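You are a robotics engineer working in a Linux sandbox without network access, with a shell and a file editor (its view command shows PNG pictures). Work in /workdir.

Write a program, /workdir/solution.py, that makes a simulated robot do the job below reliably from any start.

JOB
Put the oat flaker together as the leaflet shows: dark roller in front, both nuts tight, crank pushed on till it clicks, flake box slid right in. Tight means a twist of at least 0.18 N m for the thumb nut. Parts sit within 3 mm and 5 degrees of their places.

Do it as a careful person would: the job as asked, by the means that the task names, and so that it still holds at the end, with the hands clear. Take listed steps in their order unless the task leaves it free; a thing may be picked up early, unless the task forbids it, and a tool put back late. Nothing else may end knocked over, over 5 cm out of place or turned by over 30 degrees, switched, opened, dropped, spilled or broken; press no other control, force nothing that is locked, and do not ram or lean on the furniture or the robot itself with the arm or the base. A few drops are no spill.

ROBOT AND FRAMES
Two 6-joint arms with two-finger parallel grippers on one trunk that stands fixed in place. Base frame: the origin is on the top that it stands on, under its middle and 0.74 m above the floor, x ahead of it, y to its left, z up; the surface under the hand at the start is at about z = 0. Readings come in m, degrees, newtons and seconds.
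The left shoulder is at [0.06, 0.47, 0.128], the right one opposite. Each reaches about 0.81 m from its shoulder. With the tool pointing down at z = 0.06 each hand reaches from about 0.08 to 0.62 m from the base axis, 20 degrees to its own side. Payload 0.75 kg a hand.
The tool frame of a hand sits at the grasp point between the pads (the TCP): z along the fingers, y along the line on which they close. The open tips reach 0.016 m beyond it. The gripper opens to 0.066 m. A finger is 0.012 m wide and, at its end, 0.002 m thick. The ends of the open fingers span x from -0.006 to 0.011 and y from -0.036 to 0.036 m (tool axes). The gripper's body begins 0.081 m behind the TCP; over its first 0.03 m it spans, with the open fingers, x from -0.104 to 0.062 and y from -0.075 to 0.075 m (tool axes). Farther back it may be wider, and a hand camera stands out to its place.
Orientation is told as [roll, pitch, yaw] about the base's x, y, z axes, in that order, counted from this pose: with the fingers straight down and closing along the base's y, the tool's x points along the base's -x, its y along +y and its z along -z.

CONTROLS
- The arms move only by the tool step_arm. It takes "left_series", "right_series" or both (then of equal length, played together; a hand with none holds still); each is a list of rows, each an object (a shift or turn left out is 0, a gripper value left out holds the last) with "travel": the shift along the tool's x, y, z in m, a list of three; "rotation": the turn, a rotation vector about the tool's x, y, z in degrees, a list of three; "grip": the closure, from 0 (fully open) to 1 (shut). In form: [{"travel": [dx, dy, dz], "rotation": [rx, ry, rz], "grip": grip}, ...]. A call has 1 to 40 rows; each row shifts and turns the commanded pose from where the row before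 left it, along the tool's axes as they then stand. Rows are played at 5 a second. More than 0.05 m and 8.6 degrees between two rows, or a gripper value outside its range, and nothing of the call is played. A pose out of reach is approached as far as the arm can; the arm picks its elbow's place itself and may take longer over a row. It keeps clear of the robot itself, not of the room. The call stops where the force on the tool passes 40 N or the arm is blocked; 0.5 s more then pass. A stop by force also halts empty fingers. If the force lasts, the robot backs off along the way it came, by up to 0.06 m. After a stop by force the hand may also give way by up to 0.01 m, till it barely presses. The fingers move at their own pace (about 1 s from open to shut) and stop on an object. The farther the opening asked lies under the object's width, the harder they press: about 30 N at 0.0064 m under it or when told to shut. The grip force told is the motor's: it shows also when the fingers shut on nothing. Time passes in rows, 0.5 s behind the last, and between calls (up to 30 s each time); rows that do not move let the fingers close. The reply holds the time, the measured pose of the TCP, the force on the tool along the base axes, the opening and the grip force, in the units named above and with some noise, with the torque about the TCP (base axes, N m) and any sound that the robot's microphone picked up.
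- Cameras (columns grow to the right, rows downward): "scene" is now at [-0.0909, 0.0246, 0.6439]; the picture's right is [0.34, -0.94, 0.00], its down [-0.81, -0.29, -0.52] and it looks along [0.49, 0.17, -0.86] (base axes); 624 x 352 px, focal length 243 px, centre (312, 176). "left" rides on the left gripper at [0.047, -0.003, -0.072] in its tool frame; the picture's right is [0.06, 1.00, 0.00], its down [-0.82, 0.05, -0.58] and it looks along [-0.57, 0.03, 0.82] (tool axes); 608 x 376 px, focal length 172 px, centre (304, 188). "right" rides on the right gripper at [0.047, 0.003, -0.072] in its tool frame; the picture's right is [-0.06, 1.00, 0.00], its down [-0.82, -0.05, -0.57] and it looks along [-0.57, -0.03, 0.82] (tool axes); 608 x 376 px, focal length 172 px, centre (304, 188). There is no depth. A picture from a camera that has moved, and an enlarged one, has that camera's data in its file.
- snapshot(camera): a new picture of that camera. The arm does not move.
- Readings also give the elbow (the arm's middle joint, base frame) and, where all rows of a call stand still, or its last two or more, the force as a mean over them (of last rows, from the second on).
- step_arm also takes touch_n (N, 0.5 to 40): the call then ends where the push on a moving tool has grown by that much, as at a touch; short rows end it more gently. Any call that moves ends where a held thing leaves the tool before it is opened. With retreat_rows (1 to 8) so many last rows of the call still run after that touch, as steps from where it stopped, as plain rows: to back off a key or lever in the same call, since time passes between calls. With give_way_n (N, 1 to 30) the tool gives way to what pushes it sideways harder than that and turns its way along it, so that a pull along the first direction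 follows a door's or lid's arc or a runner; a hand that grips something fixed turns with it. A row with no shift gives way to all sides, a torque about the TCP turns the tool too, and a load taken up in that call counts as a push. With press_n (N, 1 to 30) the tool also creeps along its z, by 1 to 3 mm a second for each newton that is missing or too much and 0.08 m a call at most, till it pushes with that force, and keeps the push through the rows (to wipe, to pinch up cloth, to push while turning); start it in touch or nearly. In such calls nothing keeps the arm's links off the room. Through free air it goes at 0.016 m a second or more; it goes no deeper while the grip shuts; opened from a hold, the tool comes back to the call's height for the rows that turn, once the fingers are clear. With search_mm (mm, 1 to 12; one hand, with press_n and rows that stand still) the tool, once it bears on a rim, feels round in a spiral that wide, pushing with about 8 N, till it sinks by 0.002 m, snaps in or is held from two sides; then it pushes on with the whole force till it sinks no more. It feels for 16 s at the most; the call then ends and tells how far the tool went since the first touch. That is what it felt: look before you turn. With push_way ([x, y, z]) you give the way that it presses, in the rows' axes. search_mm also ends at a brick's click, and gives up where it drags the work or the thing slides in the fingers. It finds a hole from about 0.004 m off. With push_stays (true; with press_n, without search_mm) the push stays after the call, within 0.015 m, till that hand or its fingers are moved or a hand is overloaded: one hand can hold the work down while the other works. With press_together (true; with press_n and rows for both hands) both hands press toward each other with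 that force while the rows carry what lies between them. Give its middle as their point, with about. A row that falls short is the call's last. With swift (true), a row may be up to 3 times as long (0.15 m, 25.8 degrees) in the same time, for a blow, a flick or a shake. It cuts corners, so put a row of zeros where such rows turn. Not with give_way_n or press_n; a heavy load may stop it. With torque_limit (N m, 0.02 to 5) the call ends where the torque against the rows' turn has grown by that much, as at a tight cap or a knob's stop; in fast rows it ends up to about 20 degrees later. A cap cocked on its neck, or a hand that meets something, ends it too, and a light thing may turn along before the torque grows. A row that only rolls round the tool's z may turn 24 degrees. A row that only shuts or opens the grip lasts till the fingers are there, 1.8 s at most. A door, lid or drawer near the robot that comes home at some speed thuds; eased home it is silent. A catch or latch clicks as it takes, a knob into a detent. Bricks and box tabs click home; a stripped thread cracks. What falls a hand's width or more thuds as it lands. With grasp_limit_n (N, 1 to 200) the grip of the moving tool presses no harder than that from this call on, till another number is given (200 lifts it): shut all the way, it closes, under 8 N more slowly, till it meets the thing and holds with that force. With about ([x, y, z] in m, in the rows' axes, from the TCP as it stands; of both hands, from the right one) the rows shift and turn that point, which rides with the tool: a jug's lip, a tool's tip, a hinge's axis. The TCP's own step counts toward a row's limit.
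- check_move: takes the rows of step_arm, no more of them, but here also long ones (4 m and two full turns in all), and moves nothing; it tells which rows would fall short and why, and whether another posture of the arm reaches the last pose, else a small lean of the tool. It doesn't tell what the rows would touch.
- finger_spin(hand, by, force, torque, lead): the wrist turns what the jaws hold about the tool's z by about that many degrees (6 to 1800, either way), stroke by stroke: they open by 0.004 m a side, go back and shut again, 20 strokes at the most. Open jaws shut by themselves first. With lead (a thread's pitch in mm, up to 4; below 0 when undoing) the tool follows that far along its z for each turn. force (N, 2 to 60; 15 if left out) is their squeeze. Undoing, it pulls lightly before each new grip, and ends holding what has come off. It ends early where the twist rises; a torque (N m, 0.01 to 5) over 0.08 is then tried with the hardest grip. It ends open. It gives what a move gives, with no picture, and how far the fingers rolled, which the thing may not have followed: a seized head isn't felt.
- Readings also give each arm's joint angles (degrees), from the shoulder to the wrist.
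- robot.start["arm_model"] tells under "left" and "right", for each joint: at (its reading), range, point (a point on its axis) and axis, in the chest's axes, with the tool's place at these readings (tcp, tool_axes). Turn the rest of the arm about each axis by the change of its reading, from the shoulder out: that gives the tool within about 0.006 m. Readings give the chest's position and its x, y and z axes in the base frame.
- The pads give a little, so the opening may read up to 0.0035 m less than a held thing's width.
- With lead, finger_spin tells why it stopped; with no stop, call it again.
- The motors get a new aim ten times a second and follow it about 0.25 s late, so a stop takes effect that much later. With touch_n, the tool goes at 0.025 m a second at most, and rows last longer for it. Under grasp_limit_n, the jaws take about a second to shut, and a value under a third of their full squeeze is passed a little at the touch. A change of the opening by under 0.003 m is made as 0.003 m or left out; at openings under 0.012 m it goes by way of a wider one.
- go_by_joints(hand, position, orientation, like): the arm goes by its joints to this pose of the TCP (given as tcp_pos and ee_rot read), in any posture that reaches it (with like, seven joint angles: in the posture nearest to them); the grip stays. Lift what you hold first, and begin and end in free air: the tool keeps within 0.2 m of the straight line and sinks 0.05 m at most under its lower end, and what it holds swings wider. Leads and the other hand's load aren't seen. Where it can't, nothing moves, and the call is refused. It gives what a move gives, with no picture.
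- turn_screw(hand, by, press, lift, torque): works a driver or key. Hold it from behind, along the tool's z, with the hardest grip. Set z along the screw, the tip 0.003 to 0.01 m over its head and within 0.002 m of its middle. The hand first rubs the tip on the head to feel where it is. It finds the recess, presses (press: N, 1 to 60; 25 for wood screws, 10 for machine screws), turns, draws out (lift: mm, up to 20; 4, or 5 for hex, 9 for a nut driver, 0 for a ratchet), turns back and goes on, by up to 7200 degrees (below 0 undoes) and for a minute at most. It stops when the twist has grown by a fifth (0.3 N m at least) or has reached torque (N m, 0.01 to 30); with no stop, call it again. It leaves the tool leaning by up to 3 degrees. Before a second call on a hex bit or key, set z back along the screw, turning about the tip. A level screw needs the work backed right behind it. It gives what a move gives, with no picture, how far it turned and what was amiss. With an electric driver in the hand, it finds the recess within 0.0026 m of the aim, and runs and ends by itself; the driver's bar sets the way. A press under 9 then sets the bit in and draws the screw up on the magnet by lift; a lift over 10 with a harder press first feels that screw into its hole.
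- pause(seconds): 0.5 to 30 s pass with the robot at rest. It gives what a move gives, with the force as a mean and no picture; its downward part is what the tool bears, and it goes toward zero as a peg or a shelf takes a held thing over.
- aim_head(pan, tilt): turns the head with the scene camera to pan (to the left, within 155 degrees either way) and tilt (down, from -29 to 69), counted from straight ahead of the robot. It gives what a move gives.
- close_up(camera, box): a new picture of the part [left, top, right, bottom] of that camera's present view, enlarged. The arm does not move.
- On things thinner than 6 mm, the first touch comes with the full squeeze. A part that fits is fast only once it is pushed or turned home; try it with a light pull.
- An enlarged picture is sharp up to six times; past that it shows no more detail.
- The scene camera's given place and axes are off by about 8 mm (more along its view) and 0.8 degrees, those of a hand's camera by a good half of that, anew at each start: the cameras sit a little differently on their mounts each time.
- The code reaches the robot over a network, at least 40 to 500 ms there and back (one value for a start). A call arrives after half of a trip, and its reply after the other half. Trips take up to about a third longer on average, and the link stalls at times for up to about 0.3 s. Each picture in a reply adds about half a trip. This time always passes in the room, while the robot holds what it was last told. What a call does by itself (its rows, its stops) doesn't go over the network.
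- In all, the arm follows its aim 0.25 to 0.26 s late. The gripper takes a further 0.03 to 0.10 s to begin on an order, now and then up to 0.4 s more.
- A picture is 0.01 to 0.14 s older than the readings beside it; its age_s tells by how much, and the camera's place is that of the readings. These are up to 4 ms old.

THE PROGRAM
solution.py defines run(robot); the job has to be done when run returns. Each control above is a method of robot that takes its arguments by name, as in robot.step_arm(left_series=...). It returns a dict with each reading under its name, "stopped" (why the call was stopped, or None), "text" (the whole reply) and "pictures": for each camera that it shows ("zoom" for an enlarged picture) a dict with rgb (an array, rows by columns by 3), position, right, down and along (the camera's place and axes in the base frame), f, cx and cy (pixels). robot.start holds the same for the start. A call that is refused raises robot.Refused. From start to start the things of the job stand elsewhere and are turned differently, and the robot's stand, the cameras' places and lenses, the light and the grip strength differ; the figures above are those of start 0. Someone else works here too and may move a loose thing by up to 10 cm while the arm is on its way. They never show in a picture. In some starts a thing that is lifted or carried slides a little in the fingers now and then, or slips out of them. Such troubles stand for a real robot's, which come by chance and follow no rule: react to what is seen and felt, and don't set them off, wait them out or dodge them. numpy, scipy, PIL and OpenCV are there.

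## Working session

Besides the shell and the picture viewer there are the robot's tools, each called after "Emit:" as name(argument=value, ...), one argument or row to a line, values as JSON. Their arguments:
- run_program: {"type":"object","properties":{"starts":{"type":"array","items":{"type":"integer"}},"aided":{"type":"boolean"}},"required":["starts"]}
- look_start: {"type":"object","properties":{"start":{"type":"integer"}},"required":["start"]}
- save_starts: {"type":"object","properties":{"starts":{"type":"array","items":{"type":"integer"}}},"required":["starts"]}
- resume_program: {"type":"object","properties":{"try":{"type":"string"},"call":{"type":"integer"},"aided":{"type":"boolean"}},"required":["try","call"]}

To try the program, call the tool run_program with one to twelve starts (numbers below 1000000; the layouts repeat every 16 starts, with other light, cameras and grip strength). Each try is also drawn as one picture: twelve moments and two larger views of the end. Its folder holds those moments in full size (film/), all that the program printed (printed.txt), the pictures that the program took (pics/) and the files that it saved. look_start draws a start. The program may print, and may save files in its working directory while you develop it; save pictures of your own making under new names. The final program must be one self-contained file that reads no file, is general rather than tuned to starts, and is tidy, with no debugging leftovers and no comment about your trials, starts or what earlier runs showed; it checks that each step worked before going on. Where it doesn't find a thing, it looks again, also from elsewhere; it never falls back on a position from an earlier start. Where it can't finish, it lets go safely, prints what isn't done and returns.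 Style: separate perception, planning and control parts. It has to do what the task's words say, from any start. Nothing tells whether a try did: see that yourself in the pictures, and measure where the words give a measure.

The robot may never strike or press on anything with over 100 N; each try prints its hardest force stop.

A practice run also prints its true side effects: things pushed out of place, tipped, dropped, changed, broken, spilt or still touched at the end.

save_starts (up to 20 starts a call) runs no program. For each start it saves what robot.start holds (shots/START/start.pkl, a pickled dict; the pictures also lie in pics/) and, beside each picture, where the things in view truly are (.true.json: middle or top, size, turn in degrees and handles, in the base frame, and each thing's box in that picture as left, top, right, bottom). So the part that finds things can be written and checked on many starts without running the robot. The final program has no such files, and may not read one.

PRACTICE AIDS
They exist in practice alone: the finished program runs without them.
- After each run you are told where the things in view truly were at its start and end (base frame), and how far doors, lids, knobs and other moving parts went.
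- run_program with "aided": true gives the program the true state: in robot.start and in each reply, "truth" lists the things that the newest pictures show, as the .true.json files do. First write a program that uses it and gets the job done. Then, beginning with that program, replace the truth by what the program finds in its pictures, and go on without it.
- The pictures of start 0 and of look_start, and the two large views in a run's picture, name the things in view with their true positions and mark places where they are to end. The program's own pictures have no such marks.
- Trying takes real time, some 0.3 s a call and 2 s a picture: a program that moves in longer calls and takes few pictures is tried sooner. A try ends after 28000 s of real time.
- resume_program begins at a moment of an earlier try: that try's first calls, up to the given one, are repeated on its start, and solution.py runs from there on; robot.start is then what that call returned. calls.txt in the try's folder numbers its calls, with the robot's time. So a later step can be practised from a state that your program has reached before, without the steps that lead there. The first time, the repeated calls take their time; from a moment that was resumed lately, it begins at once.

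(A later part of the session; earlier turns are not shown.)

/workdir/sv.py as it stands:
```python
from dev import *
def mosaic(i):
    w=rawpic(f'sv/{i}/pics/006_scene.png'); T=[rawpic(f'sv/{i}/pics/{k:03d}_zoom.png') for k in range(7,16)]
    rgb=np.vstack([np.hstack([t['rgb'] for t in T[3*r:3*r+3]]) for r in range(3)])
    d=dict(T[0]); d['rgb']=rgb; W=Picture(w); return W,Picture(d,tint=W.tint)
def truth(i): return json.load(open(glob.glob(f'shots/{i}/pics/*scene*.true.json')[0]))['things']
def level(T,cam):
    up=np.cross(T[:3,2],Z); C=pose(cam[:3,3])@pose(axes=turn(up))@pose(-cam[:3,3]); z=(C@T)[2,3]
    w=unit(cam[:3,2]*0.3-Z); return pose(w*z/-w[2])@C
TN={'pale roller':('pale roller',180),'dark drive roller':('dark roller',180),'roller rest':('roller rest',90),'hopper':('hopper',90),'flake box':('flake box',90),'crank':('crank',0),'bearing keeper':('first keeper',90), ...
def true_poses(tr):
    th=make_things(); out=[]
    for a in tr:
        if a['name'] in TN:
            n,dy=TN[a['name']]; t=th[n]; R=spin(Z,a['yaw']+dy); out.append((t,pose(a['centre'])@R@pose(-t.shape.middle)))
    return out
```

```bash
cd /workdir; cat src/50_kinematics.py src/55_paths.py src/60_grasps.py
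```

```text
# ======================================================================================
# Planning: the arm's kinematics
# ======================================================================================

DOWN = np.diag([-1.0, 1.0, -1.0])


def tool_pose(reading, side):
    axes = Rotation.from_euler("xyz", reading[side + "_ee_rot"], degrees=True).as_matrix() @ DOWN
    return pose(reading[side + "_tcp_pos"], axes)


def pointing_down(place, yaw):
    return pose(place, turn(Z * yaw * DEG) @ DOWN)


class Linkage:
    """Waist, shoulder, elbow and a three-axis wrist, as the robot's arm model describes them."""

    def __init__(self, start, side):
        model = start["arm_model"][side]
        points = np.array(model["point"])
        self.shoulder = points[1] + np.round(start["chest position"], 3)
        self.sense = np.sign(model["axis"][0][2])
        self.upper, self.fore = norm(points[3] - points[1]), norm(points[5] - points[3])
        self.hand = norm(np.array(model["tcp"]) - points[5])
        out = turn(Z * self.sense * model["at"][0] * DEG) @ X
        self.crook = np.arctan2((points[3] - points[1]) @ out, points[3, 2] - points[1, 2]) - model["at"][1] * DEG
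        self.limits = np.delete(model["range"], 2, axis=0) * DEG

    def frames(self, q):
        """The frames after each joint, then the tool's."""
        axes = (Z * self.sense, Y, Y, Z * self.sense, Y, Z * self.sense)
        upper = self.upper * np.array([np.sin(self.crook), 0, np.cos(self.crook)])
        links = (self.shoulder, 0 * Z, upper, self.fore * Z, 0 * Z, 0 * Z)
        frames, T = [], np.eye(4)
        for link, rotation in zip(links, turn(np.array(axes) * np.asarray(q)[:, None])):
            T = T @ pose(link, rotation)
            frames.append(T)
        return frames + [T @ pose(self.hand * Z)]

    def forward(self, q):
        return self.frames(q)[-1]

    def jacobian(self, q):
        frames = self.frames(q)
        axes = [T[:3, :3] @ axis for T, axis in zip(frames, (Z * self.sense, Y, Y, Z * self.sense, Y, Z * self.sense))]
        return np.array([np.r_[np.cross(a, frames[-1][:3, 3] - T[:3, 3]), a] for a, T in zip(axes, frames)]).T

    def inverse(self, T):
        """Joint angles with the elbow up, or None out of reach."""
        wrist = T[:3, 3] - self.hand * T[:3, 2] - self.shoulder
        bend = (wrist @ wrist - self.upper ** 2 - self.fore ** 2) / (2 * self.upper * self.fore)
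        if abs(bend) > 1:
            return None
        bend, waist = np.arccos(bend), np.arctan2(wrist[1], wrist[0])
        lean = np.arctan2(np.hypot(*wrist[:2]), wrist[2]) - np.arctan2(
            self.fore * np.sin(bend), self.upper + self.fore * np.cos(bend))
        rest = (turn(Z * waist) @ turn(Y * (lean + bend))).T @ T[:3, :3]
        roll, spin_ = np.arctan2(rest[1, 2], rest[0, 2]), np.arctan2(rest[2, 1], -rest[2, 0])
        return np.array([waist * self.sense, lean - self.crook, bend + self.crook, roll * self.sense,
                         np.arccos(np.clip(rest[2, 2], -1, 1)), spin_ * self.sense])

    def slack(self, q):
        """By how many degrees the posture keeps off the joints' ends, a straight elbow and a straight wrist."""
        ends = np.minimum(q - self.limits[:, 0], self.limits[:, 1] - q)
        return min(ends.min(), (q[2] - self.crook - 12 * DEG) / 2, q[4] - 20 * DEG) / DEG


class Gauge:
    """Where a hand truly is at given joint angles, as learnt from its camera by a Kalman filter.

    The state holds offsets of the joints, of the tool and of the arm's foot, and a remainder that only holds near
    the present posture."""

    LOCAL = spread(1.0, 0.25)

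    def __init__(self, linkage):
        self.linkage = linkage
        sizes = np.r_[np.full(6, 2 * DEG), spread(1, 0.4), np.array([10, 10, 4]) * MM, DEG, self.LOCAL]
        self.covariance = np.diag(sizes ** 2)
        self._set(np.zeros(len(sizes)))

    def _set(self, state):
        self.state = state
        self.offsets, tool, foot, self.local = np.split(state, [6, 12, 16])
        self.tool_offset, self.foot = nudge(np.eye(4), tool), pose(foot[:3], turn(Z * foot[3]))

    def tool(self, q):
        return nudge(self.foot @ self.linkage.forward(q + self.offsets) @ self.tool_offset, self.local)

    def joints(self, T):
        q = self.linkage.inverse(inv(self.foot) @ nudge(T, -self.local) @ inv(self.tool_offset))
        return None if q is None else q - self.offsets

    def _rate(self, q):
        T = self.tool(q)
        foot = carry(np.zeros(3), T[:3, 3])[:, [0, 1, 2, 5]]
        return np.c_[self.linkage.jacobian(q + self.offsets), turned(T), foot, np.eye(6)]

    def doubt(self, q, point):
        """The covariance of the hand's pose, as a twist about the point."""
        rate = carry(self.tool(q)[:3, 3], point) @ self._rate(q)
        return rate @ self.covariance @ rate.T

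    def learn(self, q, point, twist, covariance):
        """Take in that the hand was seen to be off by the twist about the point."""
        rate = carry(self.tool(q)[:3, 3], point) @ self._rate(q)
        noise = covariance + np.diag(spread(0.15, 0.04) ** 2)
        gain = self.covariance @ rate.T @ np.linalg.inv(rate @ self.covariance @ rate.T + noise)
        self.covariance = (np.eye(len(gain)) - gain @ rate) @ self.covariance
        self._set(self.state + gain @ twist)

    def forget(self, travel):
        """The remainder fades as the joints move by travel."""
        kept = 0.985 * np.exp(-norm(travel) / (60 * DEG))
        scale = np.r_[np.ones(16), np.full(6, kept)]
        self.covariance = self.covariance * np.outer(scale, scale)
        self.covariance[16:, 16:] += np.diag(self.LOCAL ** 2) * (1 - kept ** 2)
        self._set(self.state * scale)


# ======================================================================================
# Planning: room for the hand, and ways through the air
# ======================================================================================

FAR = 0.05


def separation(first, first_pose, second, second_pose):
    """The distance between two shapes, up to FAR; below 0 where they overlap."""
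    relative = inv(first_pose) @ second_pose
    least = FAR
    for solid, other, T in ((first, second, relative), (second, first, inv(relative))):
        points = apply(T, other.skin)
        near = np.all((points > solid.corners.min(0) - least) & (points < solid.corners.max(0) + least), axis=1)
        if near.any():
            least = min(least, solid.distance(points[near]).min())
    return least


def room(movers, obstacles):
    """The least distance between any of the movers and any of the obstacles; both are (shape, pose) pairs."""
    least = FAR
    for (first, a), (second, b) in itertools.product(movers, obstacles):
        if norm(apply(a, first.middle) - apply(b, second.middle)) < first.radius + second.radius + least:
            least = min(least, separation(first, a, second, b))
    return least


def lowest(movers):
    return min(apply(T, shape.corners)[:, 2].min() for shape, T in movers)


def hand_at(tool, opening):
    return make_hand(2 * round(opening / 2)), tool


def arm_room(gauge, q, obstacles):
    """The least distance from the forearm and the wrist to the obstacles and the table."""
    frames = gauge.linkage.frames(q + gauge.offsets)
    points = apply(gauge.foot, np.linspace(frames[2][:3, 3], frames[4][:3, 3], 9))
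    distances = [shape.distance(apply(inv(T), points)).min() for shape, T in obstacles]
    return min(distances + [points[:, 2].min()]) - 0.042


def between(linkage, postures, shift_step, turn_step):
    """Postures along straight lines in joint space, no farther apart than the steps; the first is left out."""
    dense = []
    for start, end in zip(postures, postures[1:]):
        tools = [linkage.forward(start + part * (end - start)) for part in np.linspace(0, 1, 5)]
        moves = [gap(a, b) for a, b in zip(tools, tools[1:])]
        count = 4 * max(max(norm(move[:3]) / shift_step, norm(move[3:]) / turn_step) for move in moves)
        dense += list(np.linspace(start, end, int(count) + 2)[1:])
    return dense


class Router:
    """Finds a way for one arm, with the given opening and load, past the obstacles."""

    MARGIN = 0.018

    def __init__(self, gauge, opening, load, obstacles):
        self.gauge, self.opening, self.load, self.obstacles = gauge, opening, load, obstacles

    def movers(self, q):
        tool = self.gauge.tool(q)
        return [hand_at(tool, self.opening)] + [(shape, tool @ hold) for shape, hold in self.load]

    def room(self, q):
        movers = self.movers(q)
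        return min(room(movers, self.obstacles), lowest(movers), arm_room(self.gauge, q, self.obstacles))

    def raised(self, q, height):
        """The posture lifted till the hand and its load are above height."""
        rise = height - lowest(self.movers(q))
        if rise <= 0:
            return q
        tool = self.gauge.tool(q)
        lifted = self.gauge.joints(pose(Z * rise) @ tool)
        if lifted is not None and self.gauge.linkage.slack(lifted) > 3:
            return lifted
        return q - np.eye(6)[1] * rise / np.hypot(*(tool[:2, 3] - self.gauge.linkage.shoulder[:2]))

    def candidates(self, start, goal):
        yield [start, goal]
        ends = [(self.raised(start, height), self.raised(goal, height)) for height in (0.08, 0.13, 0.2, 0.24, 0.29)]
        for a, b in ends:
            yield [start, a, b, goal]
        chance = np.random.default_rng(0)
        for a, b in ends[::-1] * 8:
            via = a + chance.uniform(0, 1, 6) * (b - a) + chance.normal(0, [8, 8, 10, 0, 0, 0]) * DEG
            if self.gauge.linkage.slack(via) > 2:
                yield [start, a, via, b, goal]

    def way(self, start, goal):
        """Postures from start to goal. Close to either end it is enough not to come nearer to things than there."""
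        ends = [(self.gauge.tool(q)[:3, 3], self.room(q) - 3 * MM) for q in (start, goal)]
        best, best_lack = None, np.inf
        for postures in self.candidates(start, goal):
            lack = 0
            for q in between(self.gauge.linkage, postures, 0.016, 8 * DEG):
                place = self.gauge.tool(q)[:3, 3]
                wanted = min([self.MARGIN] + [had + 0.08 * norm(place - end) for end, had in ends])
                lack = max(lack, wanted - self.room(q))
                if lack >= best_lack:
                    break
            if lack < best_lack:
                best, best_lack = postures, lack
            if best_lack <= 0:
                break
        if best_lack > 0.008:
            raise Trouble("there is no free way for the arm")
        return best


# ======================================================================================
# Planning: which hand takes a part, and how
# ======================================================================================

def leaning_grasps(contact, closing, width, depth, leans, cost=0.0, approach=-Z):
    """Grasps round the contact point, which lies depth beyond the TCP, that lean about the closing axis."""
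    grasps = []
    for axis, lean in itertools.product((closing, -closing), leans):
        axes = np.c_[np.cross(axis, approach), axis, approach]
        tool = pose(np.array(contact) * MM, axes) @ spin(Y, lean) @ shift(-PAD_X, 0, -depth)
        grasps.append(Grasp(tool, width, cost + abs(lean) / 15))
    return grasps


class Grasp:
    """The tool's pose in the part's frame, and the part's width between the fingers."""

    def __init__(self, tool, width, cost):
        self.tool, self.width, self.cost = tool, width, cost
        self.wide = min(width + 22, FULL_OPENING)
        self.loose = min(width + 8, FULL_OPENING)


class Fitting:
    """How a part goes in. Seats are poses in the body's frame; twins are turns that leave the part as it looks.

    The part comes from the direction way, first meets the body entry mm off its seat, where it has play mm to either
    side, and is let go at release mm."""

    def __init__(self, grasps, twins, seats, entry, release, play, way=Z):
        self.grasps, self.twins, self.seats = grasps, twins, seats
        self.entry, self.release, self.play, self.way = entry, release, play, way

    def off(self, body, seat, mm):
        """The part's pose in the room, mm short of the seat."""
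        return body @ pose(self.way * mm * MM) @ seat

    def tools(self, body, seat, grasp):
        """The poses that the tool goes through at the seat."""
        return [self.off(body, seat, mm) @ grasp.tool for mm in (self.release, self.entry, self.entry + 18)]


class NutFitting(Fitting):
    """A nut is set on its stud and then turned by the last joint alone, in strokes to either side."""

    def __init__(self, x):
        turns = [(0, spin(Z, angle)) for angle in range(0, 360, 15)]
        leans = range(-36, 37, 4)
        grasps = leaning_grasps((0, 0, 9), Y, 24.5, 10.5, leans)[:len(leans)]
        for grasp in grasps:
            grasp.cost *= 4
        seats = [(0, shift(x, 0, NUT_SEAT) @ T) for _, T in turns]
        super().__init__(grasps, turns, seats, STUD_TOP - NUT_SEAT, 6, 0.7)

    @staticmethod
    def stroke(grasp):
        """Degrees to either side; a leaning tool tilts the pads on the nut as it turns."""
        return float(np.clip(6.5 / max(norm(grasp.tool[:2, 2]), 0.01), 14, 23))

    def tools(self, body, seat, grasp):
        lowest_tool = self.off(body, seat, 0) @ grasp.tool
        return super().tools(body, seat, grasp) + [lowest_tool @ spin(Z, side * self.stroke(grasp)) for side in (1, -1)]


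def roller_fitting(x, release, ends):
    rolls = [(abs(angle) / 10, spin(Z, end) @ spin(Y, angle)) for angle in (0, -15, 15, -30, 30) for end in ends]
    grasps = leaning_grasps((0, 0, 0), X, 36, 8, range(-20, 21, 5))
    return Fitting(grasps, rolls, [(cost, shift(x, 0, AXLE_Z) @ roll) for cost, roll in rolls[:3 * len(ends)]],
                   WALL_TOP - AXLE_Z + 18, release, 1.2)


def keeper_fitting(walls):
    halves = [(0, np.eye(4)), (0, spin(Z, 180))]
    grasps = leaning_grasps((0, 0, 43), Y, 16, 10, range(-40, 41, 10))
    grasps += leaning_grasps((0, 0, 42), X, 60, 11, range(-60, 61, 15), cost=3)
    seats = [(0, shift(0, y, WALL_TOP - 37) @ half) for y in walls for _, half in halves]
    return Fitting(grasps, halves, seats, 37, 0, 1.2)


def hopper_fitting():
    halves = [(0, np.eye(4)), (0, spin(Z, 180))]
    return Fitting(leaning_grasps((0, 0, 42), Y, 56, 9, range(-30, 31, 10)), halves,
                   [(0, shift(z=BLOCK_TOP) @ half) for _, half in halves], STUD_TOP - BLOCK_TOP, 0, 0.8)


def probing(way, count):
    """Offsets across the direction way at which to try a part: none at first, then on a widening spiral."""
    across = np.linalg.svd(way[None])[2][1:]
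    return [0.6 * MM * np.sqrt(max(0, i - 1)) * np.array([np.cos(2.4 * i), np.sin(2.4 * i)]) @ across for i in range(count)]


def backed(tool, mm):
    """The tool drawn back from a grasp: as nearly upwards as the fingers allow."""
    closing = tool[:3, 1]
    return pose(unit(Z - closing * closing[2]) * mm * MM) @ tool


class Plan:
    """Take the part, seen as its twin, with this arm and grasp, and bring it to the seat or else to a spot."""

    def __init__(self, cost, arm, grasp, twin, seat=None, spot=None):
        self.cost, self.arm, self.grasp, self.twin, self.seat, self.spot = cost, arm, grasp, twin, seat, spot


class Planner:
    """Weighs the ways of bringing one part to its seat."""

    def __init__(self, arms, thing, fitting, body, obstacles):
        self.arms, self.thing, self.fitting, self.body, self.obstacles = arms, thing, fitting, body, obstacles
        self.grasps = [grasp for grasp in fitting.grasps
                       if room([hand_at(grasp.tool, grasp.wide)], [(thing.shape, np.eye(4))]) > MM]

    def strain(self, arm, tools):
        """A cost for working near the limits of the arm."""
        postures = [arm.gauge.joints(tool) for tool in tools]
        if any(q is None for q in postures):
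            return np.inf
        slack = min(arm.linkage.slack(q) for q in postures)
        return np.inf if slack < 0.5 else max(0, 7 - slack) / 2

    def crowding(self, arm, tools, opening):
        """A cost for working close to other things."""
        hands = [hand_at(tool, opening) for tool in tools]
        least = min(room(hands, self.obstacles), arm_room(arm.gauge, arm.gauge.joints(tools[0]), self.obstacles))
        if least < -2 * MM or lowest(hands) < -MM:
            return np.inf
        return max(0, 12 - least / MM) / 3 + 2 * max(0, 3 - least / MM)

    def cheapest(self, arm, options, opening):
        """(cost, key) of the best of the options, which are (cost, key, the tool's poses)."""
        options = sorted(((cost + self.strain(arm, tools), index, key, tools)
                          for index, (cost, key, tools) in enumerate(options)), key=lambda option: option[:2])
        best = (np.inf, None)
        for cost, _, key, tools in options:
            if cost >= best[0]:
                break
            best = min(best, (cost + self.crowding(arm, tools, opening), key), key=lambda option: option[0])
        return best

    def taking(self, arm, grasp, T):
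        """(cost, twin) for taking the part from the pose T, or for putting it there."""
        options = []
        for cost, twin in self.fitting.twins:
            tool = T @ twin @ grasp.tool
            if tool[2, 2] < -0.4 and abs(tool[2, 1]) < 0.55:
                options.append((cost, twin, [tool, backed(tool, 25), backed(tool, 55)]))
        return self.cheapest(arm, options, grasp.wide)

    def seating(self, arm, grasp):
        """(cost, seat) for putting the part in."""
        options = [(cost, seat, self.fitting.tools(self.body, seat, grasp)) for cost, seat in self.fitting.seats]
        return self.cheapest(arm, options, grasp.loose)

    def plan(self):
        takings, seatings, plans = [], [], []
        for arm, grasp in itertools.product(self.arms, self.grasps):
            take, twin = self.taking(arm, grasp, self.thing.pose)
            put, seat = self.seating(arm, grasp)
            takings.append(Plan(grasp.cost / 4 + take, arm, grasp, twin))
            seatings.append(Plan(grasp.cost + put, arm, grasp, twin, seat))
            plans.append(Plan(grasp.cost + take + put, arm, grasp, twin, seat))
        takings, seatings, plans = ([plan for plan in sorted(group, key=lambda plan: plan.cost) if plan.cost < np.inf]
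                                    for group in (takings, seatings, plans))
        if not takings or not seatings:
            raise Trouble(f"no hand can {'put in' if takings else 'take'} the {self.thing.name}")
        if not plans or plans[0].cost > seatings[0].cost + 6:
            plans = sorted(plans[:1] + self.relays(takings[:4], seatings[:3]), key=lambda plan: plan.cost)
        if not plans:
            raise Trouble(f"there is no room to pass the {self.thing.name} on")
        return plans[0]

    def spots(self, arms):
        """Poses for the part on free parts of the table, those first that the arms reach best."""
        places = np.array([(x, y, 0) for x in np.arange(0.08, 0.55, 0.025) for y in np.arange(-0.4, 0.41, 0.025)])
        far = np.max([np.abs(np.linalg.norm(places - arm.linkage.shoulder, axis=1) - 0.38) for arm in arms], axis=0)
        rest = self.thing.rests[0] @ pose(-self.thing.shape.middle * [1, 1, 0])
        for place in places[np.argsort(far)]:
            for yaw in np.arange(0, self.thing.period, 30):
                T = pose(place) @ spin(Z, yaw) @ lying(self.thing.shape, rest)
                if room([(self.thing.shape, T)], self.obstacles) > 0.02:
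                    yield T

    def relays(self, takings, seatings):
        """Plans that set the part down where the hand that is to put it in can take it well."""
        found, best = [], np.inf
        for tried, T in enumerate(self.spots([takings[0].arm, seatings[0].arm])):
            onward = min(plan.cost + self.taking(plan.arm, plan.grasp, T)[0] for plan in seatings)
            for plan in takings:
                if onward + plan.cost + 4 < best:
                    cost, twin = self.taking(plan.arm, plan.grasp, T)
                    cost += onward + plan.cost + 4
                    if cost < best:
                        best, found = cost, [Plan(cost, plan.arm, plan.grasp, plan.twin, spot=T @ twin)]
            if best < seatings[0].cost + takings[0].cost + 4.5 + tried / 15 or tried > 400:
                break
        return found
```

```bash
cd /workdir; cat src/70_arm.py src/80_bench.py
```

```text
# ======================================================================================
# Control: one arm with its gripper and camera
# ======================================================================================

PLAY = np.array([0.12, 1.1, 0.3, 0.2, 0.2, 0.22]) * DEG
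RUN_UP = np.array([0.5, -1.0, -1.2, -1.3, 1.2, 1.2]) * DEG
EASING = (0.75, 0.5, 0.3, 0.15, 0.05)


class Arm:
    """Moves by joint angles. Friction lets each joint trail its aim by up to PLAY, so the aim leads by that much."""

    def __init__(self, robot, side):
        self.robot, self.side = robot, side
        self.linkage = Linkage(robot.start, side)
        self.gauge = Gauge(self.linkage)
        picture = robot.start["pictures"][side]
        self.nominal = inv(tool_pose(robot.start, side)) @ Picture(picture).camera
        self.mount, _ = find_mount(picture, self.nominal, robot.start[side + "_width"] / MM)
        self.tint, self.calibrated = Picture(picture).tint, False
        self.held, self.hold, self.taken = None, None, None
        outward = np.sign(self.linkage.shoulder[1])
        self.parking = self.linkage.inverse(pointing_down([0.27, 0.42 * outward, 0.29], -70 * outward))
        self.q = None
        self._read(robot.start)
        self.aim = self.q.copy()

    def _read(self, reply):
        side = self.side
        self._stands_at(tool_pose(reply, side), np.delete(reply[side + "_joint angles"], 2) * DEG)
        self.opening = reply[side + "_width"] / MM
        self.wrench = np.r_[reply[side + "_contact_force"], reply[side + "_wrist_torque"]]
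        self.text = reply["text"]

    def _stands_at(self, T, otherwise):
        q = self.linkage.inverse(T)
        q = otherwise if q is None else q
        if self.q is not None:
            self.gauge.forget(q - self.q)
        self.q = q

    def tool(self):
        return self.gauge.tool(self.q)

    def load(self):
        """The held thing as a list of (shape, pose in the tool's frame)."""
        return [(self.held.shape, self.hold)] if self.held else []

    def posture(self, T):
        q = self.gauge.joints(T)
        if q is None or self.linkage.slack(q) < -2:
            raise Trouble(f"the {self.side} hand does not reach that far")
        return q

    def picture(self, box=None):
        """A picture from the hand's camera, or of a part of its view, with the camera's pose as the gauge has it."""
        if box is None:
            data = self.robot.snapshot(camera=self.side)["pictures"][self.side]
        else:
            data = self.robot.close_up(camera=self.side, box=box)["pictures"]["zoom"]
        picture = Picture(data, tint=None if box is None and self.held is None else self.tint)
        self._stands_at(picture.camera @ inv(self.nominal), self.q)
        picture.camera, self.tint = self.tool() @ self.mount, picture.tint
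        return picture

    def send(self, aims, openings=(), **options):
        """Take the aim through the postures and the fingers through the openings, one row each.

        Gives the reason for a stop, or None."""
        rows, last, width = [], self.linkage.forward(self.aim), self.opening
        for q, opening in itertools.zip_longest(aims, openings):
            T = self.linkage.forward(q)
            step, last = inv(last) @ T, T
            rows.append({"travel": step[:3, 3].round(7).tolist(), "rotation": (rotvec(step) / DEG).round(5).tolist()})
            if opening is not None:
                rows[-1]["grip"] = float(np.clip(1 - opening / FULL_OPENING, 0, 1))
        for first in range(0, len(rows), 40):
            reply = self.robot.step_arm(**{self.side + "_series": rows[first:first + 40]}, **options)
            self._read(reply)
            stop = reply["stopped"] or ("out of reach" if "out of reach" in self.text else None)
            if stop:
                say("   STOP", stop)  # dev
                self.aim = self.q.copy()
                self._check_load(width)
                return stop
        self.aim = np.array(aims[-1])
        self._check_load(width)
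        return None

    def _check_load(self, width):
        if self.held and self.opening < min(width - 4, 0.6 * width):
            thing, self.held = self.held, None
            thing.lose(self.tool()[:3, 3])
            raise Trouble(f"the {thing.name} slipped out of the fingers")

    def follow(self, postures, step=0.035, opening=None, free=True, **options):
        """Go through the postures to the last. In free air, where the joints end tells how far the aim is ahead."""
        start = self.q
        path = between(self.linkage, [start] + list(postures), step, 7.5 * DEG * min(1, step / 0.02))
        lead, way, aims = self.aim - start, np.zeros(6), []
        for last, q in zip([start] + path, path):
            moves = np.abs(q - last) > 1e-4
            way = np.where(moves, np.sign(q - last), way)
            lead = np.where(moves, way * PLAY, lead)
            aims.append(q + lead)
        stop = self.send(between(self.linkage, [self.aim] + aims, 0.048, 8.3 * DEG) + aims[-1:], [opening], **options)
        if free and not stop:
            trust = np.clip(0.6 + norm(path[-1] - start) / (60 * DEG), 0, 1)
            self.aim = self.aim + trust * np.abs(way) * (self.q + way * PLAY - self.aim)
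        say("   move", self.side, "dq", np.round((path[-1] - start) / DEG, 2), "err", np.round((self.q - path[-1]) / DEG, 2), "F", self.wrench[:3], level=2)  # dev
        return stop

    def line(self, start, end):
        """Postures that take the tool straight from one pose to the other."""
        twist = gap(start, end)
        count = int(norm(twist[:3]) / 0.02) + 1
        return [self.posture(nudge(start, twist * (i + 1) / count)) for i in range(count)]

    def straight(self, T, step=0.02, **options):
        return self.follow(self.line(self.tool(), T), step, **options)

    def glide(self, start, end, **options):
        """Go to the pose start and ease from there into end.

        Joints stick and then jump on short moves, so each is given a run-up that it is done with halfway."""
        first, last = self.posture(start), self.posture(end)
        way = np.where(np.abs(first - last) > 0.1 * DEG, np.sign(first - last), np.sign(RUN_UP))
        extra = way * np.maximum(np.abs(RUN_UP) - np.abs(first - last), 0)
        path = [self.posture(nudge(end, gap(end, start) * part)) + extra * max(0, 2 * part - 1) for part in EASING]
        return self.follow([first + extra] + path + [last], 0.012, **options)

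    def error(self, T, point):
        """The twist about the point from the tool's pose to T."""
        local = pose(apply(inv(T), point))
        return gap(self.tool() @ local, T @ local)

    def grip(self, opening, **options):
        """Set the fingers to the opening; 0 shuts them on whatever is between them."""
        self.send([self.aim], [opening], **options)

    def rest_at(self, T):
        """Aim right at the pose that the tool has come to, lest the joints creep on after their lead."""
        self.send([self.posture(T)])

    def rolled(self, q, degrees):
        """The posture with the last joint turned on about the tool's z."""
        return q + np.eye(6)[5] * self.linkage.sense * degrees * DEG

    def twist(self):
        """The torque with which the last joint turns the tool on about its z."""
        return -self.wrench[3:] @ self.tool()[:3, 2]

    def release(self, opening):
        self.held = None
        self.grip(opening)


# ======================================================================================
# Control: keeping track of what is where
# ======================================================================================

class Watch:
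    """The cameras, and what they have told of the things and of the arms. A viewer is an arm, or None for the head."""

    def __init__(self, robot):
        self.robot = robot
        self.arms = [Arm(robot, side) for side in HANDS]
        self.things = make_things()
        self.body = self.things["body"]
        self.head_fix, self.wide = np.eye(4), None

    def obstacles(self, *without):
        held = [arm.held for arm in self.arms]
        return [(STAND, np.eye(4))] + [(thing.shape, thing.pose) for thing in self.things.values()
                                       if thing.pose is not None and thing not in without and thing not in held]

    def screens(self, viewer, *without):
        """Everything that may hide something else from the viewer."""
        screens = [(shape, T, 5 * MM if shape is STAND else 0.5 * MM) for shape, T in self.obstacles(*without)]
        for arm in self.arms:
            screens.append((make_hand(round(arm.opening), arm is not viewer), arm.tool(), 1.5 * MM))
            if arm.held and arm.held not in without:
                screens.append((arm.held.shape, arm.tool() @ arm.hold, 2 * MM))
        return screens

    def picture(self, viewer, box=None):
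        if viewer is not None:
            return viewer.picture(box)
        if box is None:
            picture = self.wide = Picture(self.robot.snapshot(camera="scene")["pictures"]["scene"])
        else:
            picture = Picture(self.robot.close_up(camera="scene", box=box)["pictures"]["zoom"], tint=self.wide.tint)
        picture.camera = self.head_fix @ picture.camera
        return picture

    def closer(self, viewer, wide, point, radius):
        """An enlarged picture of a ball round the point in the viewer's wide picture."""
        size = np.array([wide.width, wide.height])
        half = size * np.clip(radius / wide.pixel_size(point) / wide.height, 1 / 12, 1 / 2)
        middle = np.clip(wide.project(point), half, size - half)
        return self.picture(viewer, [int(edge) for edge in np.r_[middle - half, middle + half]])

    # ---------------------------------------------------------------- finding things

    def find_body(self):
        """Find the body, and correct the head camera's pose by it."""
        wide, screens = self.picture(None), self.screens(None)
        seed = broadest_patch(wide, "wood", 0.07, 0.12, screens)
        picture = self.closer(None, wide, seed, 0.19)
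        doubt = spread(25, 4) * [1, 1, 0.5, 0.25, 0.25, 1]
        fit = fit_standing(picture, BODY, seed, pose(seed * [1, 1, 0]), doubt, screens)
        if fit.support < 0.75:
            raise Trouble("the body is not to be seen")
        picture = self.closer(None, wide, apply(fit.pose, BODY.middle), 0.13)
        fit = fit_shape([picture], BODY, fit.pose, spread(5, 1), screens, (3, 2, 1.5, 1, 1))
        fix = levelling(wide.camera, fit.pose)
        self.head_fix, self.body.pose, self.body.seated = fix @ self.head_fix, fix @ fit.pose, True
        say("body", where(self.body.pose), "%.2f" % fit.support)  # dev

    def find_leaflet(self, wide):
        leaflet, screens = self.things["leaflet"], self.screens(None)
        seed = broadest_patch(wide, "white", leaflet.mark[2], 0.25, screens)
        fit = fit_standing(wide, LEAFLET, seed, pose(seed - leaflet.mark), spread(20, 5) * FLAT, screens)
        say("leaflet", where(fit.pose), "%.2f" % fit.support)  # dev
        if fit.support > 0.4:
            leaflet.pose = fit.pose

    def search(self, thing, viewer, wide):
        """Look for a loose thing in the viewer's wide picture; gives whether it was found."""
        screens, results = self.screens(viewer, thing), [(0, None)]
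        for seed in seeds(wide, thing, screens):
            picture = self.closer(viewer, wide, seed, 0.75 * thing.reach())
            for rest in thing.rests:
                results.append(recognise(picture, thing, rest, seed, screens))
                if results[-1][0] > thing.convincing + 0.3:
                    break
            if max(score for score, _ in results) > thing.convincing + 0.1:
                break
        score, T = max(results, key=lambda result: result[0])
        say("search", thing.name, np.round([r[0] for r in results[1:]], 2), None if T is None else where(T))  # dev
        thing.pose = T if score > thing.convincing else None
        return thing.pose is not None

    def loose(self):
        """The things that should be lying on the table."""
        held = [arm.held for arm in self.arms]
        return [thing for thing in self.things.values() if not (thing.seated or thing.fixture or thing in held)]

    def refresh(self):
        """Look with the head for whatever is no longer where it was."""
        wide, gone = self.picture(None), []
        for thing in self.loose():
            if thing.pose is not None and not still_there(wide, thing, self.screens(None, thing)):
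                say("gone", thing.name)  # dev
                gone.append((thing, thing.pose))
                thing.pose = None
        for thing, before in gone:
            if not self.search(thing, None, wide):
                thing.pose = before

    # ---------------------------------------------------------------- measuring

    def sight(self, arm):
        """Take a picture with the hand's camera and set the arm's gauge by the body and the hopper on it."""
        picture, hopper = arm.picture(), self.things["hopper"]
        for anchor, play in [(self.body, spread(0.05, 0.02))] + [(hopper, spread(0.5, 0.2))] * hopper.seated:
            shape, T, screens = anchor.shape, anchor.pose, self.screens(arm, anchor)
            doubt = arm.gauge.doubt(arm.q, T[:3, 3])
            fit = track(picture, shape, T, doubt, screens)
            if fit.support < 0.8 and fit.count > 100 and np.trace(doubt[3:, 3:]) > DEG ** 2:
                fit = catch(picture, shape, T, screens)
            good = fit.support > 0.75 and fit.count > 40
            say("  sight", anchor.name, fmt(carry(T[:3, 3], arm.tool()[:3, 3]) @ gap(fit.pose, T)), "%.2f %d" % (fit.support, fit.count), "" if good else "BAD", level=1)  # dev
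            if good:
                arm.gauge.learn(arm.q, T[:3, 3], gap(fit.pose, T), fit.covariance() + np.diag(play ** 2))
                picture.camera = arm.tool() @ arm.mount
            keep(picture, [(shape, T)], screens, again=True)  # dev
        return picture

    def oversee(self, arm):
        """Set the arm's gauge by where the head camera sees the thing that it holds."""
        shape, T, screens = arm.held.shape, arm.tool() @ arm.hold, self.screens(None, arm.held)
        picture = self.closer(None, self.wide, apply(T, shape.middle), shape.radius)
        fit = track(picture, shape, T, arm.gauge.doubt(arm.q, T[:3, 3]), screens)
        say("  oversee", fmt(gap(T, fit.pose)), "%.2f %d" % (fit.support, fit.count))  # dev
        keep(picture, [(shape, fit.pose), (BODY, self.body.pose)], screens + [(shape, fit.pose, 0)])  # dev
        if fit.support > 0.7 and fit.count > 100:
            arm.gauge.learn(arm.q, T[:3, 3], gap(T, fit.pose), fit.covariance())

    def fits(self, arm, picture, thing, guess, doubts):
        """Fits of a thing in the hand's picture, one for each covariance in doubts; a nut takes an enlarged picture."""
        screens = self.screens(arm, thing)
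        fits = [track(picture, thing.shape, guess, doubt, screens) for doubt in doubts]
        if thing.shape is NUT:
            start = max(fits, key=lambda fit: fit.support).pose
            picture = self.closer(arm, picture, apply(start, NUT.middle), 1.4 * NUT.radius)
            fits = [track_nut(picture, guess, doubt, screens, start) for doubt in doubts]
        keep(picture, [(thing.shape, max(fits, key=lambda fit: fit.support).pose)], screens, again=True)  # dev
        return fits

    def spot(self, arm, thing):
        """Set a lying thing's pose by the hand's picture of it."""
        picture, screens, place = arm.picture(), self.screens(arm, thing), thing.pose[:3, 3]
        doubt = arm.gauge.doubt(arm.q, place) + np.diag((thing.doubt / 2) ** 2)
        fit, = self.fits(arm, picture, thing, thing.pose, [doubt])
        score = merit(picture, thing.shape, fit, screens)
        say("  spot", thing.name, fmt(gap(thing.pose, fit.pose)), "%.2f %.2f %d" % (score, fit.support, fit.count), level=1)  # dev
        if score < thing.convincing:
            thing.lose(place)
            raise Trouble(f"the {thing.name} is no longer where it was")
        before = arm.tool()
        arm.gauge.learn(arm.q, place, gap(fit.pose, thing.pose), fit.covariance() + np.diag(thing.doubt ** 2))
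        thing.pose = arm.tool() @ inv(before) @ fit.pose

    def check_hold(self, arm, picture):
        """Set where the held thing sits in the fingers: close to where it was taken, unless it has plainly slid."""
        thing, tool = arm.held, arm.tool()
        taken = tool @ arm.taken
        rate = carry(tool[:3, 3], taken[:3, 3]) @ turned(tool)
        doubts = [rate @ np.diag((size * [1, 0.4, 1, 0.6, 1, 0.6]) ** 2) @ rate.T for size in (spread(1, 1), spread(3, 3))]
        fit, slid = self.fits(arm, picture, thing, taken, doubts)
        say("  hold", thing.name, *["%s %.2f" % (fmt(np.linalg.solve(rate, gap(taken, f.pose))), f.support) for f in (fit, slid)], "%d w %.1f" % (fit.count, arm.opening), level=1)  # dev
        if slid.support > fit.support + 0.08:
            fit = slid
        if fit.support < 0.4:
            raise Trouble(f"the {thing.name} is not where it was in the fingers")
        arm.hold = inv(tool) @ fit.pose
        if np.any(np.abs(np.linalg.solve(rate, gap(taken, fit.pose))) > spread(1.5, 2)):
            arm.taken = arm.hold

    def nut_height(self, arm, thing):
        """How many mm a nut on its stud is above its seat."""
        doubt = np.diag((spread(0.3, 0.7) * [1, 1, 10, 1, 1, 1]) ** 2)
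        fit, = self.fits(arm, self.sight(arm), thing, thing.pose, [doubt])
        error = gap(thing.pose, fit.pose)
        say("  nut", fmt(error), "%.2f %d" % (fit.support, fit.count), "h %.2f" % ((inv(self.body.pose) @ fit.pose)[2, 3] / MM - NUT_SEAT))  # dev
        if fit.support < 0.4 or norm(error[:2]) > 3 * MM:
            thing.lose(thing.pose[:3, 3])
            raise Trouble(f"the {thing.name} is not on its stud")
        thing.pose = pose(error[2] * Z) @ thing.pose
        return (inv(self.body.pose) @ thing.pose)[2, 3] / MM - NUT_SEAT


# ======================================================================================
# Control: moving the arms and the things about
# ======================================================================================

class Bench(Watch):

    def router(self, arm, opening=0, without=()):
        others = [hand_at(other.tool(), other.opening) for other in self.arms if other is not arm]
        return Router(arm.gauge, max(arm.opening, opening), arm.load(), self.obstacles(*without) + others)

    def travel(self, arm, goal, opening=None, without=()):
        """Take the arm through the air to the posture goal."""
        if arm.follow(self.router(arm, opening or 0, without).way(arm.q, goal)[1:], opening=opening):
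            raise Trouble(f"the {arm.side} arm was stopped on its way")

    def park(self, arm):
        if norm(arm.q - arm.parking) > 8 * DEG:
            self.travel(arm, arm.parking)

    def take_over(self, arm):
        """Make room for this arm, and let its gauge learn it from a few views of the body if it has not yet."""
        for other in self.arms:
            if other is not arm:
                self.park(other)
        if not arm.calibrated:
            for view in ((0, 35, 200), (-60, 10, 150), (60, 10, 150)):
                if self.face(arm, apply(self.body.pose, [0, 0, 0.11]), *view):
                    self.sight(arm)
            arm.calibrated = True

    def face(self, arm, point, yaw, lean, distance):
        """Point the hand at the point, leaning more where it has to; gives whether it could."""
        away, router = arm.linkage.shoulder - point, self.router(arm, FULL_OPENING)
        for more in range(0, 50, 5):
            frame = pose(point) @ spin(Z, np.arctan2(away[1], away[0]) / DEG) @ spin(Y, lean + more)
            q = arm.gauge.joints(frame @ spin(Z, yaw) @ spin(X, 180) @ shift(z=-distance))
            if q is not None and arm.linkage.slack(q) > 3 and router.room(q) > 0.035:
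                self.travel(arm, q, FULL_OPENING)
                return True
        return False

    def nearest_arm(self, point):
        return min(self.arms, key=lambda arm: norm(point - arm.linkage.shoulder))

    def locate(self, thing):
        """Find a thing with the head, or else with the hands, first near where it was last and behind the body."""
        for arm in self.arms:
            self.park(arm)
        if self.search(thing, None, self.picture(None)):
            return
        hidden = [apply(self.body.pose, [0.17, y, 0]) for y in (0.07, -0.07)]
        grid = [np.array([x, y, 0]) for x in (0.14, 0.36, 0.55) for y in (0.14, -0.14, 0.38, -0.38)]
        for point in thing.clues + hidden + grid:
            arm = self.nearest_arm(point)
            self.take_over(arm)
            if self.face(arm, point, 0, 0, 230):
                wide = self.sight(arm)
                for other in self.loose():
                    if other.pose is None:
                        self.search(other, arm, wide)
                if thing.pose is not None:
                    return
        raise Trouble(f"the {thing.name} is nowhere to be seen")

    def pick(self, thing, plan):
        """Take the thing as planned and lift it."""
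        arm, grasp = plan.arm, plan.grasp

        def target():
            return thing.pose @ plan.twin @ grasp.tool

        self.travel(arm, arm.posture(backed(target(), 55)), grasp.wide)
        self.spot(arm, thing)
        arm.glide(backed(target(), 55), backed(target(), 30))
        self.spot(arm, thing)
        tolerance = np.array([1.2 * MM, 1.2 * MM, 1.8 * MM, 2 * DEG, 2 * DEG, 1.2 * DEG])
        for patience in (1, 1.3, 1.8, 2.5):
            arm.glide(backed(target(), 30), target())
            self.spot(arm, thing)
            error = arm.error(target(), apply(target(), np.array([PAD_X, 0, 10]) * MM))
            say("  at grasp", fmt(error), level=1)  # dev
            if np.all(np.abs(error) < tolerance * patience):
                break
        hold = inv(arm.tool()) @ thing.pose
        arm.grip(0)
        say("  closed %.1f of %.1f" % (arm.opening, grasp.width))  # dev
        if not -5 < arm.opening - grasp.width < 3:
            arm.grip(grasp.wide)
            raise Trouble(f"the fingers missed the {thing.name}")
        planned = inv(plan.twin @ grasp.tool)
        arm.held = thing
        arm.hold = arm.taken = nudge(planned, gap(planned, hold) * [1, 0, 1, 0, 1, 0])
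        arm.straight(pose(0.045 * Z) @ arm.tool())
        self.check_hold(arm, arm.picture())

    def put_down(self, arm, spot, opening):
        """Set the held thing down at the pose spot."""
        thing = arm.held
        self.travel(arm, arm.posture(pose(0.035 * Z) @ spot @ inv(arm.hold)))
        self.check_hold(arm, self.sight(arm))
        arm.glide(*(pose(height * Z) @ spot @ inv(arm.hold) for height in (0.035, -0.003)), free=False)
        say("  put down", fmt(gap(spot, arm.tool() @ arm.hold)), arm.wrench)  # dev
        thing.pose = nudge(spot, gap(spot, arm.tool() @ arm.hold) * [1, 1, 0, 0, 0, 1])
        arm.release(opening)
        arm.straight(backed(arm.tool(), 55))
        self.spot(arm, thing)

    def fetch(self, thing, fitting):
        """Get the thing into the hand that is to put it in."""
        self.refresh()
        if thing.pose is None:
            self.locate(thing)
        for _ in range(3):
            plan = Planner(self.arms, thing, fitting, self.body.pose, self.obstacles(thing)).plan()
            say("PLAN", thing.name, plan.arm.side, "%.1f" % plan.cost, "direct" if plan.spot is None else where(plan.spot))  # dev
            self.take_over(plan.arm)
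            self.pick(thing, plan)
            if plan.spot is None:
                return plan
            self.put_down(plan.arm, plan.spot @ inv(plan.twin), plan.grasp.wide)
        raise Trouble(f"the {thing.name} cannot be brought into the right hand")
```

```bash
cd /workdir; cat src/90_job.py; cat p1.py; cat dev.py; cat m.py
```

```text
# ======================================================================================
# Control: the steps of the leaflet
# ======================================================================================

NUT_OPEN = 32


class Job(Bench):

    def begin(self):
        """Take the arms out of the head's view and find all that it can see."""
        for arm in self.arms:
            arm.follow([arm.parking])
        self.robot.aim_head(pan=0, tilt=58)
        self.find_body()
        wide = self.picture(None)
        self.find_leaflet(wide)
        for thing in self.things.values():
            if thing.shape is REST or not thing.fixture:
                self.search(thing, None, wide)

    def measure(self, arm, goal):
        """The twist from the pose goal to the pose that the held thing is seen to have."""
        self.check_hold(arm, self.sight(arm))
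        if arm.held.shape is HOPPER:
            self.oversee(arm)
        return gap(goal, arm.tool() @ arm.hold)

    def enter(self, plan, fitting, depth):
        """Line the held part up with its seat and start it in by depth mm."""
        arm, entry = plan.arm, fitting.entry

        def off(mm):
            return fitting.off(self.body.pose, plan.seat, entry + mm)

        def tool(mm, aside=0 * Z):
            return pose(aside) @ off(mm) @ inv(arm.hold)

        way = self.body.pose[:3, :3] @ fitting.way
        self.travel(arm, arm.posture(tool(24)))
        self.measure(arm, off(24))
        for attempt, aside in enumerate(probing(way, 10)):
            for _ in range(3):
                arm.glide(tool(22, aside), tool(5, aside))
                error = self.measure(arm, pose(aside) @ off(5))
                say("  hover", fmt(error))  # dev
                if norm(np.cross(error[:3], way)) < fitting.play * MM and norm(error[3:]) < 1.5 * DEG:
                    break
            arm.glide(tool(14, aside), tool(-depth, aside), free=False)
            error = self.measure(arm, off(0))
            say("  peck", attempt, fmt(error), arm.wrench)  # dev
            if error[:3] @ way < -0.4 * depth * MM:
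                return
        raise Trouble(f"the {arm.held.name} does not go in")

    def lower_in(self, thing, fitting):
        plan = self.fetch(thing, fitting)
        arm, body = plan.arm, self.body.pose

        def off(mm):
            return fitting.off(body, plan.seat, mm)

        self.enter(plan, fitting, 9 if thing.shape is HOPPER else 22)
        for _ in range(3):
            arm.glide(off(fitting.release + 14) @ inv(arm.hold), off(fitting.release - 2) @ inv(arm.hold), free=False)
            error = self.measure(arm, off(fitting.release))
            say("  down", fmt(error), arm.wrench)  # dev
            if np.all(np.abs(error[:3]) < np.array([2, 1.3, 4]) * MM):
                break
        arm.release(plan.grasp.loose)
        thing.pose, thing.seated = off(0), True
        arm.straight(backed(arm.tool(), max(35, fitting.entry - fitting.release + 10)))
        picture = self.sight(arm)
        fit = track(picture, thing.shape, thing.pose, np.diag(spread(2, 2) ** 2), self.screens(arm, thing))
        keep(picture, [(thing.shape, fit.pose)], self.screens(arm, thing), again=True)  # dev
        say("seated", thing.name, fmt(gap(thing.pose, fit.pose)), "%.2f %d" % (fit.support, fit.count))  # dev

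    def screw_on(self, thing, fitting):
        if not thing.seated:
            thing.plan = self.fetch(thing, fitting)
            self.enter(thing.plan, fitting, 6)
            thing.plan.arm.rest_at(thing.plan.arm.tool())
            thing.plan.arm.release(NUT_OPEN)
            thing.pose, thing.seated = fitting.off(self.body.pose, thing.plan.seat, fitting.release), True
            dump(self, "s%d" % (20 + (thing.name[0] == "s")))  # dev
        else:
            self.travel(thing.plan.arm, thing.plan.arm.posture(backed(thing.pose @ thing.plan.grasp.tool, 30)), NUT_OPEN)
        arm, grasp = thing.plan.arm, thing.plan.grasp
        self.tighten(arm, thing, grasp, fitting.stroke(grasp))
        arm.straight(backed(arm.tool(), 45))

    def over_nut(self, arm, tool, angle):
        """The aim that keeps the fingers round the nut, with the tool turned by angle from the pose tool."""
        turn_now = rotvec(inv(tool) @ arm.tool())[2] / DEG
        error = arm.error(tool @ spin(Z, turn_now), apply(tool, np.array([PAD_X, 0, 10]) * MM))
        goal = arm.posture(tool @ spin(Z, angle))
        if norm(error[:2]) > 5 * MM or not -5 * MM < error[2] < 3.5 * MM:
            say("  regain", fmt(error))  # dev
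            arm.grip(NUT_OPEN + 2)
            arm.glide(backed(tool, 25), backed(tool, 2))
            arm.rest_at(tool)
            return goal
        lead = np.clip(arm.aim - arm.q + 0.15 * (goal - arm.q), -PLAY - 0.2 * DEG, PLAY + 0.2 * DEG)
        return np.r_[(arm.q + lead)[:5], goal[5]]

    def stroke(self, arm, start, opening, degrees):
        """Open the fingers, go to the aim start, shut them to the opening and turn."""
        back, on = (arm.aim + start) / 2, [arm.rolled(start, part * degrees) for part in (0.5, 1, 1, 1)]
        if arm.send([arm.aim, back, start, start, start] + on, [NUT_OPEN, None, None, None, opening]):
            arm.grip(NUT_OPEN + 2)
        say("   stroke", "%.2f" % arm.twist(), "w %.1f" % arm.opening, fmt(gap(self._t @ spin(Z, self._s), arm.tool())))  # dev

    def tighten(self, arm, thing, grasp, half):
        """Run a nut down in light strokes, then turn it with the hardest grip till it resists enough."""
        heights, idle, widths = [], [], []
        for count in range(int(15 * 180 / half)):
            if count % (12 if not heights or heights[-1] > 1.8 else 4) == 0:
                arm.grip(NUT_OPEN)
                heights.append(self.nut_height(arm, thing))
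                if heights[-1] < 0.05:
                    break
            tool = thing.pose @ grasp.tool
            self._t, self._s = tool, half  # dev
            self.stroke(arm, self.over_nut(arm, tool, -half), 21, 2 * half)
            idle.append(arm.twist())
            widths.append(arm.opening)
            if heights[-1] < 1.5 and (idle[-1] > np.median(idle) + 0.09 or arm.opening > np.median(widths) + 0.6):
                break
        else:
            raise Trouble(f"the {thing.name} does not run down")
        friction, firm = np.median(idle) if idle else 0.05, 0
        for _ in range(12):
            self.stroke(arm, self.over_nut(arm, thing.pose @ grasp.tool, -half), 0, 0)
            peak = 0
            for _ in range(int(2 * half / 3.5)):
                arm.send([arm.rolled(arm.aim, 3.5)] * 3)
                peak = max(peak, arm.twist() - friction)
                say("   firm %.2f w %.1f" % (arm.twist(), arm.opening))  # dev
                if peak > 0.3:
                    break
            arm.send([arm.aim] * 3, [NUT_OPEN])
            say("   opened %.2f" % arm.twist())  # dev
            firm += peak - max(0, arm.twist() - friction - 0.05) > 0.21
            if (firm and peak > 0.3 or firm > 2) and self.nut_height(arm, thing) < 1.2:
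                return
        raise Trouble(f"the {thing.name} does not get tight")

    def recover(self):
        """Get the hands empty and clear of things after a mishap."""
        for arm in self.arms:
            if arm.held:
                raise Trouble("held")
            if self.router(arm).room(arm.q) < 0.02:
                arm.straight(backed(arm.tool(), 50))

    def insist(self, step):
        for left in range(4, -1, -1):
            try:
                return step()
            except Trouble as trouble:
                say("TROUBLE", trouble)  # dev
                if not left:
                    raise
                self.recover()

    def steps(self):
        def part(name, make):
            return lambda: self.lower_in(self.things[name], make())

        def walls():
            taken = [(inv(self.body.pose) @ t.pose)[1, 3] for t in self.things.values() if t.seated and t.shape is KEEPER]
            return [y for y in (WALL_Y, -WALL_Y) if all(y * other < 0 for other in taken)]

        return [self.begin, part("dark roller", lambda: roller_fitting(-SLOT_X, 8, (0,))),
                part("pale roller", lambda: roller_fitting(SLOT_X, 19, (0, 180))),
                part("first keeper", lambda: keeper_fitting(walls())),
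                part("second keeper", lambda: keeper_fitting(walls())),
                part("hopper", hopper_fitting),
                lambda: self.screw_on(self.things["first nut"], NutFitting(-STUD_X)),
                lambda: self.screw_on(self.things["second nut"], NutFitting(STUD_X))]
from sv import *
import time
Wd=pickle.load(open('tmp/worlds.pkl','rb'))
class A:
    def __init__(s,st,h): s.side=h; s.linkage=Linkage(st,h); s.gauge=Gauge(s.linkage)
st=pickle.load(open('shots/0/start.pkl','rb')); arms=[A(st,h) for h in HANDS]
def world(i):
    th=make_things(); tp=true_poses(truth(i)); off=[Wd[i]['pale roller'][:3,3]-T[:3,3] for t,T in tp if t.name=='pale roller'][0]*[1,1,0]
    for n,T in Wd[i].items():
        if T is not None: th[n].pose=pose(-off)@T
    for k in ('keeper','nut'):
        L=[T for t,T in tp if t.name=='first '+k]
        if len(L)==2: th['first '+k].pose,th['second '+k].pose=L
    for (j,x,y,a) in ((5,.488,.135,-11),(12,.492,.063,50),(13,.561,.097,-98)):
        if i==j: th['second keeper'].pose=pose([x,y,0])@spin(Z,a+90)
    return th
def lean(T): return np.degrees(np.arccos(min(1,-T[2,2])))
if __name__=='__main__':
  for i in map(int,sys.argv[1:] or range(16)):
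    th=world(i); B=th['body'].pose; walls=[WALL_Y,-WALL_Y]; line=''; t0=time.time()
    for n,f in (('dark roller',lambda:roller_fitting(-SLOT_X,10,(0,))),('pale roller',lambda:roller_fitting(SLOT_X,19,(0,180))),('first keeper',lambda:keeper_fitting(walls)),('second keeper',lambda:keeper_fitting(walls)),('hopper',hopper_fitting),('first nut',lambda:nut_fitting(STUD_X)),('second nut',lambda:nut_fitting(-STUD_X))):
        t=th[n]; line+=' |'+n[:2]+n.split()[-1][0]
        if t.pose is None: continue
        for k in range(3):
            try: p=Planner(arms,t,f(),B,[(STAND,np.eye(4))]+[(o.shape,o.pose) for o in th.values() if o is not t and o.pose is not None]).plan()
            except Trouble as e: line+=' '+str(e); break
            line+=' %s%.1f/%d'%(p.arm.side[0],p.cost,lean(t.pose@p.twin@p.grasp.tool))
            if p.spot is None:
                t.pose=B@p.seat
                if 'keeper' in n: walls.remove(round(p.seat[1,3]/MM)); line+='w'*(p.grasp.width>50)
                break
            t.pose=p.spot
    print(i,'%.0fs'%(time.time()-t0),line)
import glob, json, pickle, sys
for _f in sorted(glob.glob('/workdir/src/*.py')):
    exec(compile(open(_f).read(),_f,'exec'))
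np.set_printoptions(precision=4,suppress=True,linewidth=170)
def rawpic(path):
    d=json.load(open(path[:-4]+'.json')); d['rgb']=cv2.imread(path)[:,:,::-1].copy(); return d
def loadpic(path,**k): return Picture(rawpic(path),**k)
def draw(pic,items,scale=2,screens=()):
    im=cv2.resize(pic.rgb[:,:,::-1].astype(np.uint8),None,fx=scale,fy=scale,interpolation=cv2.INTER_CUBIC)
    cols=[(0,0,255),(255,0,255),(0,255,255),(255,128,0),(0,255,0)]
    for k,(sh,T) in enumerate(items):
        idx=visible_edges(pic,sh,T,screens,most=3000)
        for u,v in (pic.project(apply(T,sh.points[idx]))+0.5)*scale-0.5:
            cv2.circle(im,(int(round(u*16)),int(round(v*16))),12,cols[k%5],-1,cv2.LINE_AA,4)
    return im
def mont(ims,nc,out):
    h=max(i.shape[0] for i in ims); w=max(i.shape[1] for i in ims); nr=(len(ims)+nc-1)//nc
    M=np.zeros((nr*h,nc*w,3),np.uint8)
    for k,i in enumerate(ims): M[k//nc*h:k//nc*h+i.shape[0],k%nc*w:k%nc*w+i.shape[1]]=i
    cv2.imwrite(out,M)
def fmt(tw): return '[%6.1f %6.1f %6.1f | %5.2f %5.2f %5.2f]'%tuple(np.r_[tw[:3]/MM,tw[3:]/DEG])
import sys,cv2,numpy as np,glob
# m.py run cols scale k1 k2 ...   montage of overlay pictures
run=glob.glob('/workdir/runs/%s*'%sys.argv[1])[0]; nc=int(sys.argv[2]); sc=float(sys.argv[3])
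ims=[]
for k in sys.argv[4:]:
    crop=None
    if ':' in k: k,c=k.split(':'); crop=list(map(int,c.split(',')))
    f=glob.glob(f'{run}/k{int(k):03d}.jpg')[0] if k.isdigit() else glob.glob(f'{run}/{k}')[0]
    im=cv2.imread(f)
    if crop: im=im[crop[1]:crop[3],crop[0]:crop[2]]
    im=cv2.resize(im,None,fx=sc,fy=sc,interpolation=cv2.INTER_AREA); cv2.putText(im,k[-14:],(4,16),0,0.55,(0,255,255),2); ims.append(im)
h=max(i.shape[0] for i in ims); w=max(i.shape[1] for i in ims); nr=(len(ims)+nc-1)//nc
M=np.zeros((nr*h,nc*w,3),np.uint8)
for k,i in enumerate(ims): M[k//nc*h:k//nc*h+i.shape[0],k%nc*w:k%nc*w+i.shape[1]]=i
cv2.imwrite('/workdir/tmp/m.jpg',M,[1,88]); print(M.shape)
```

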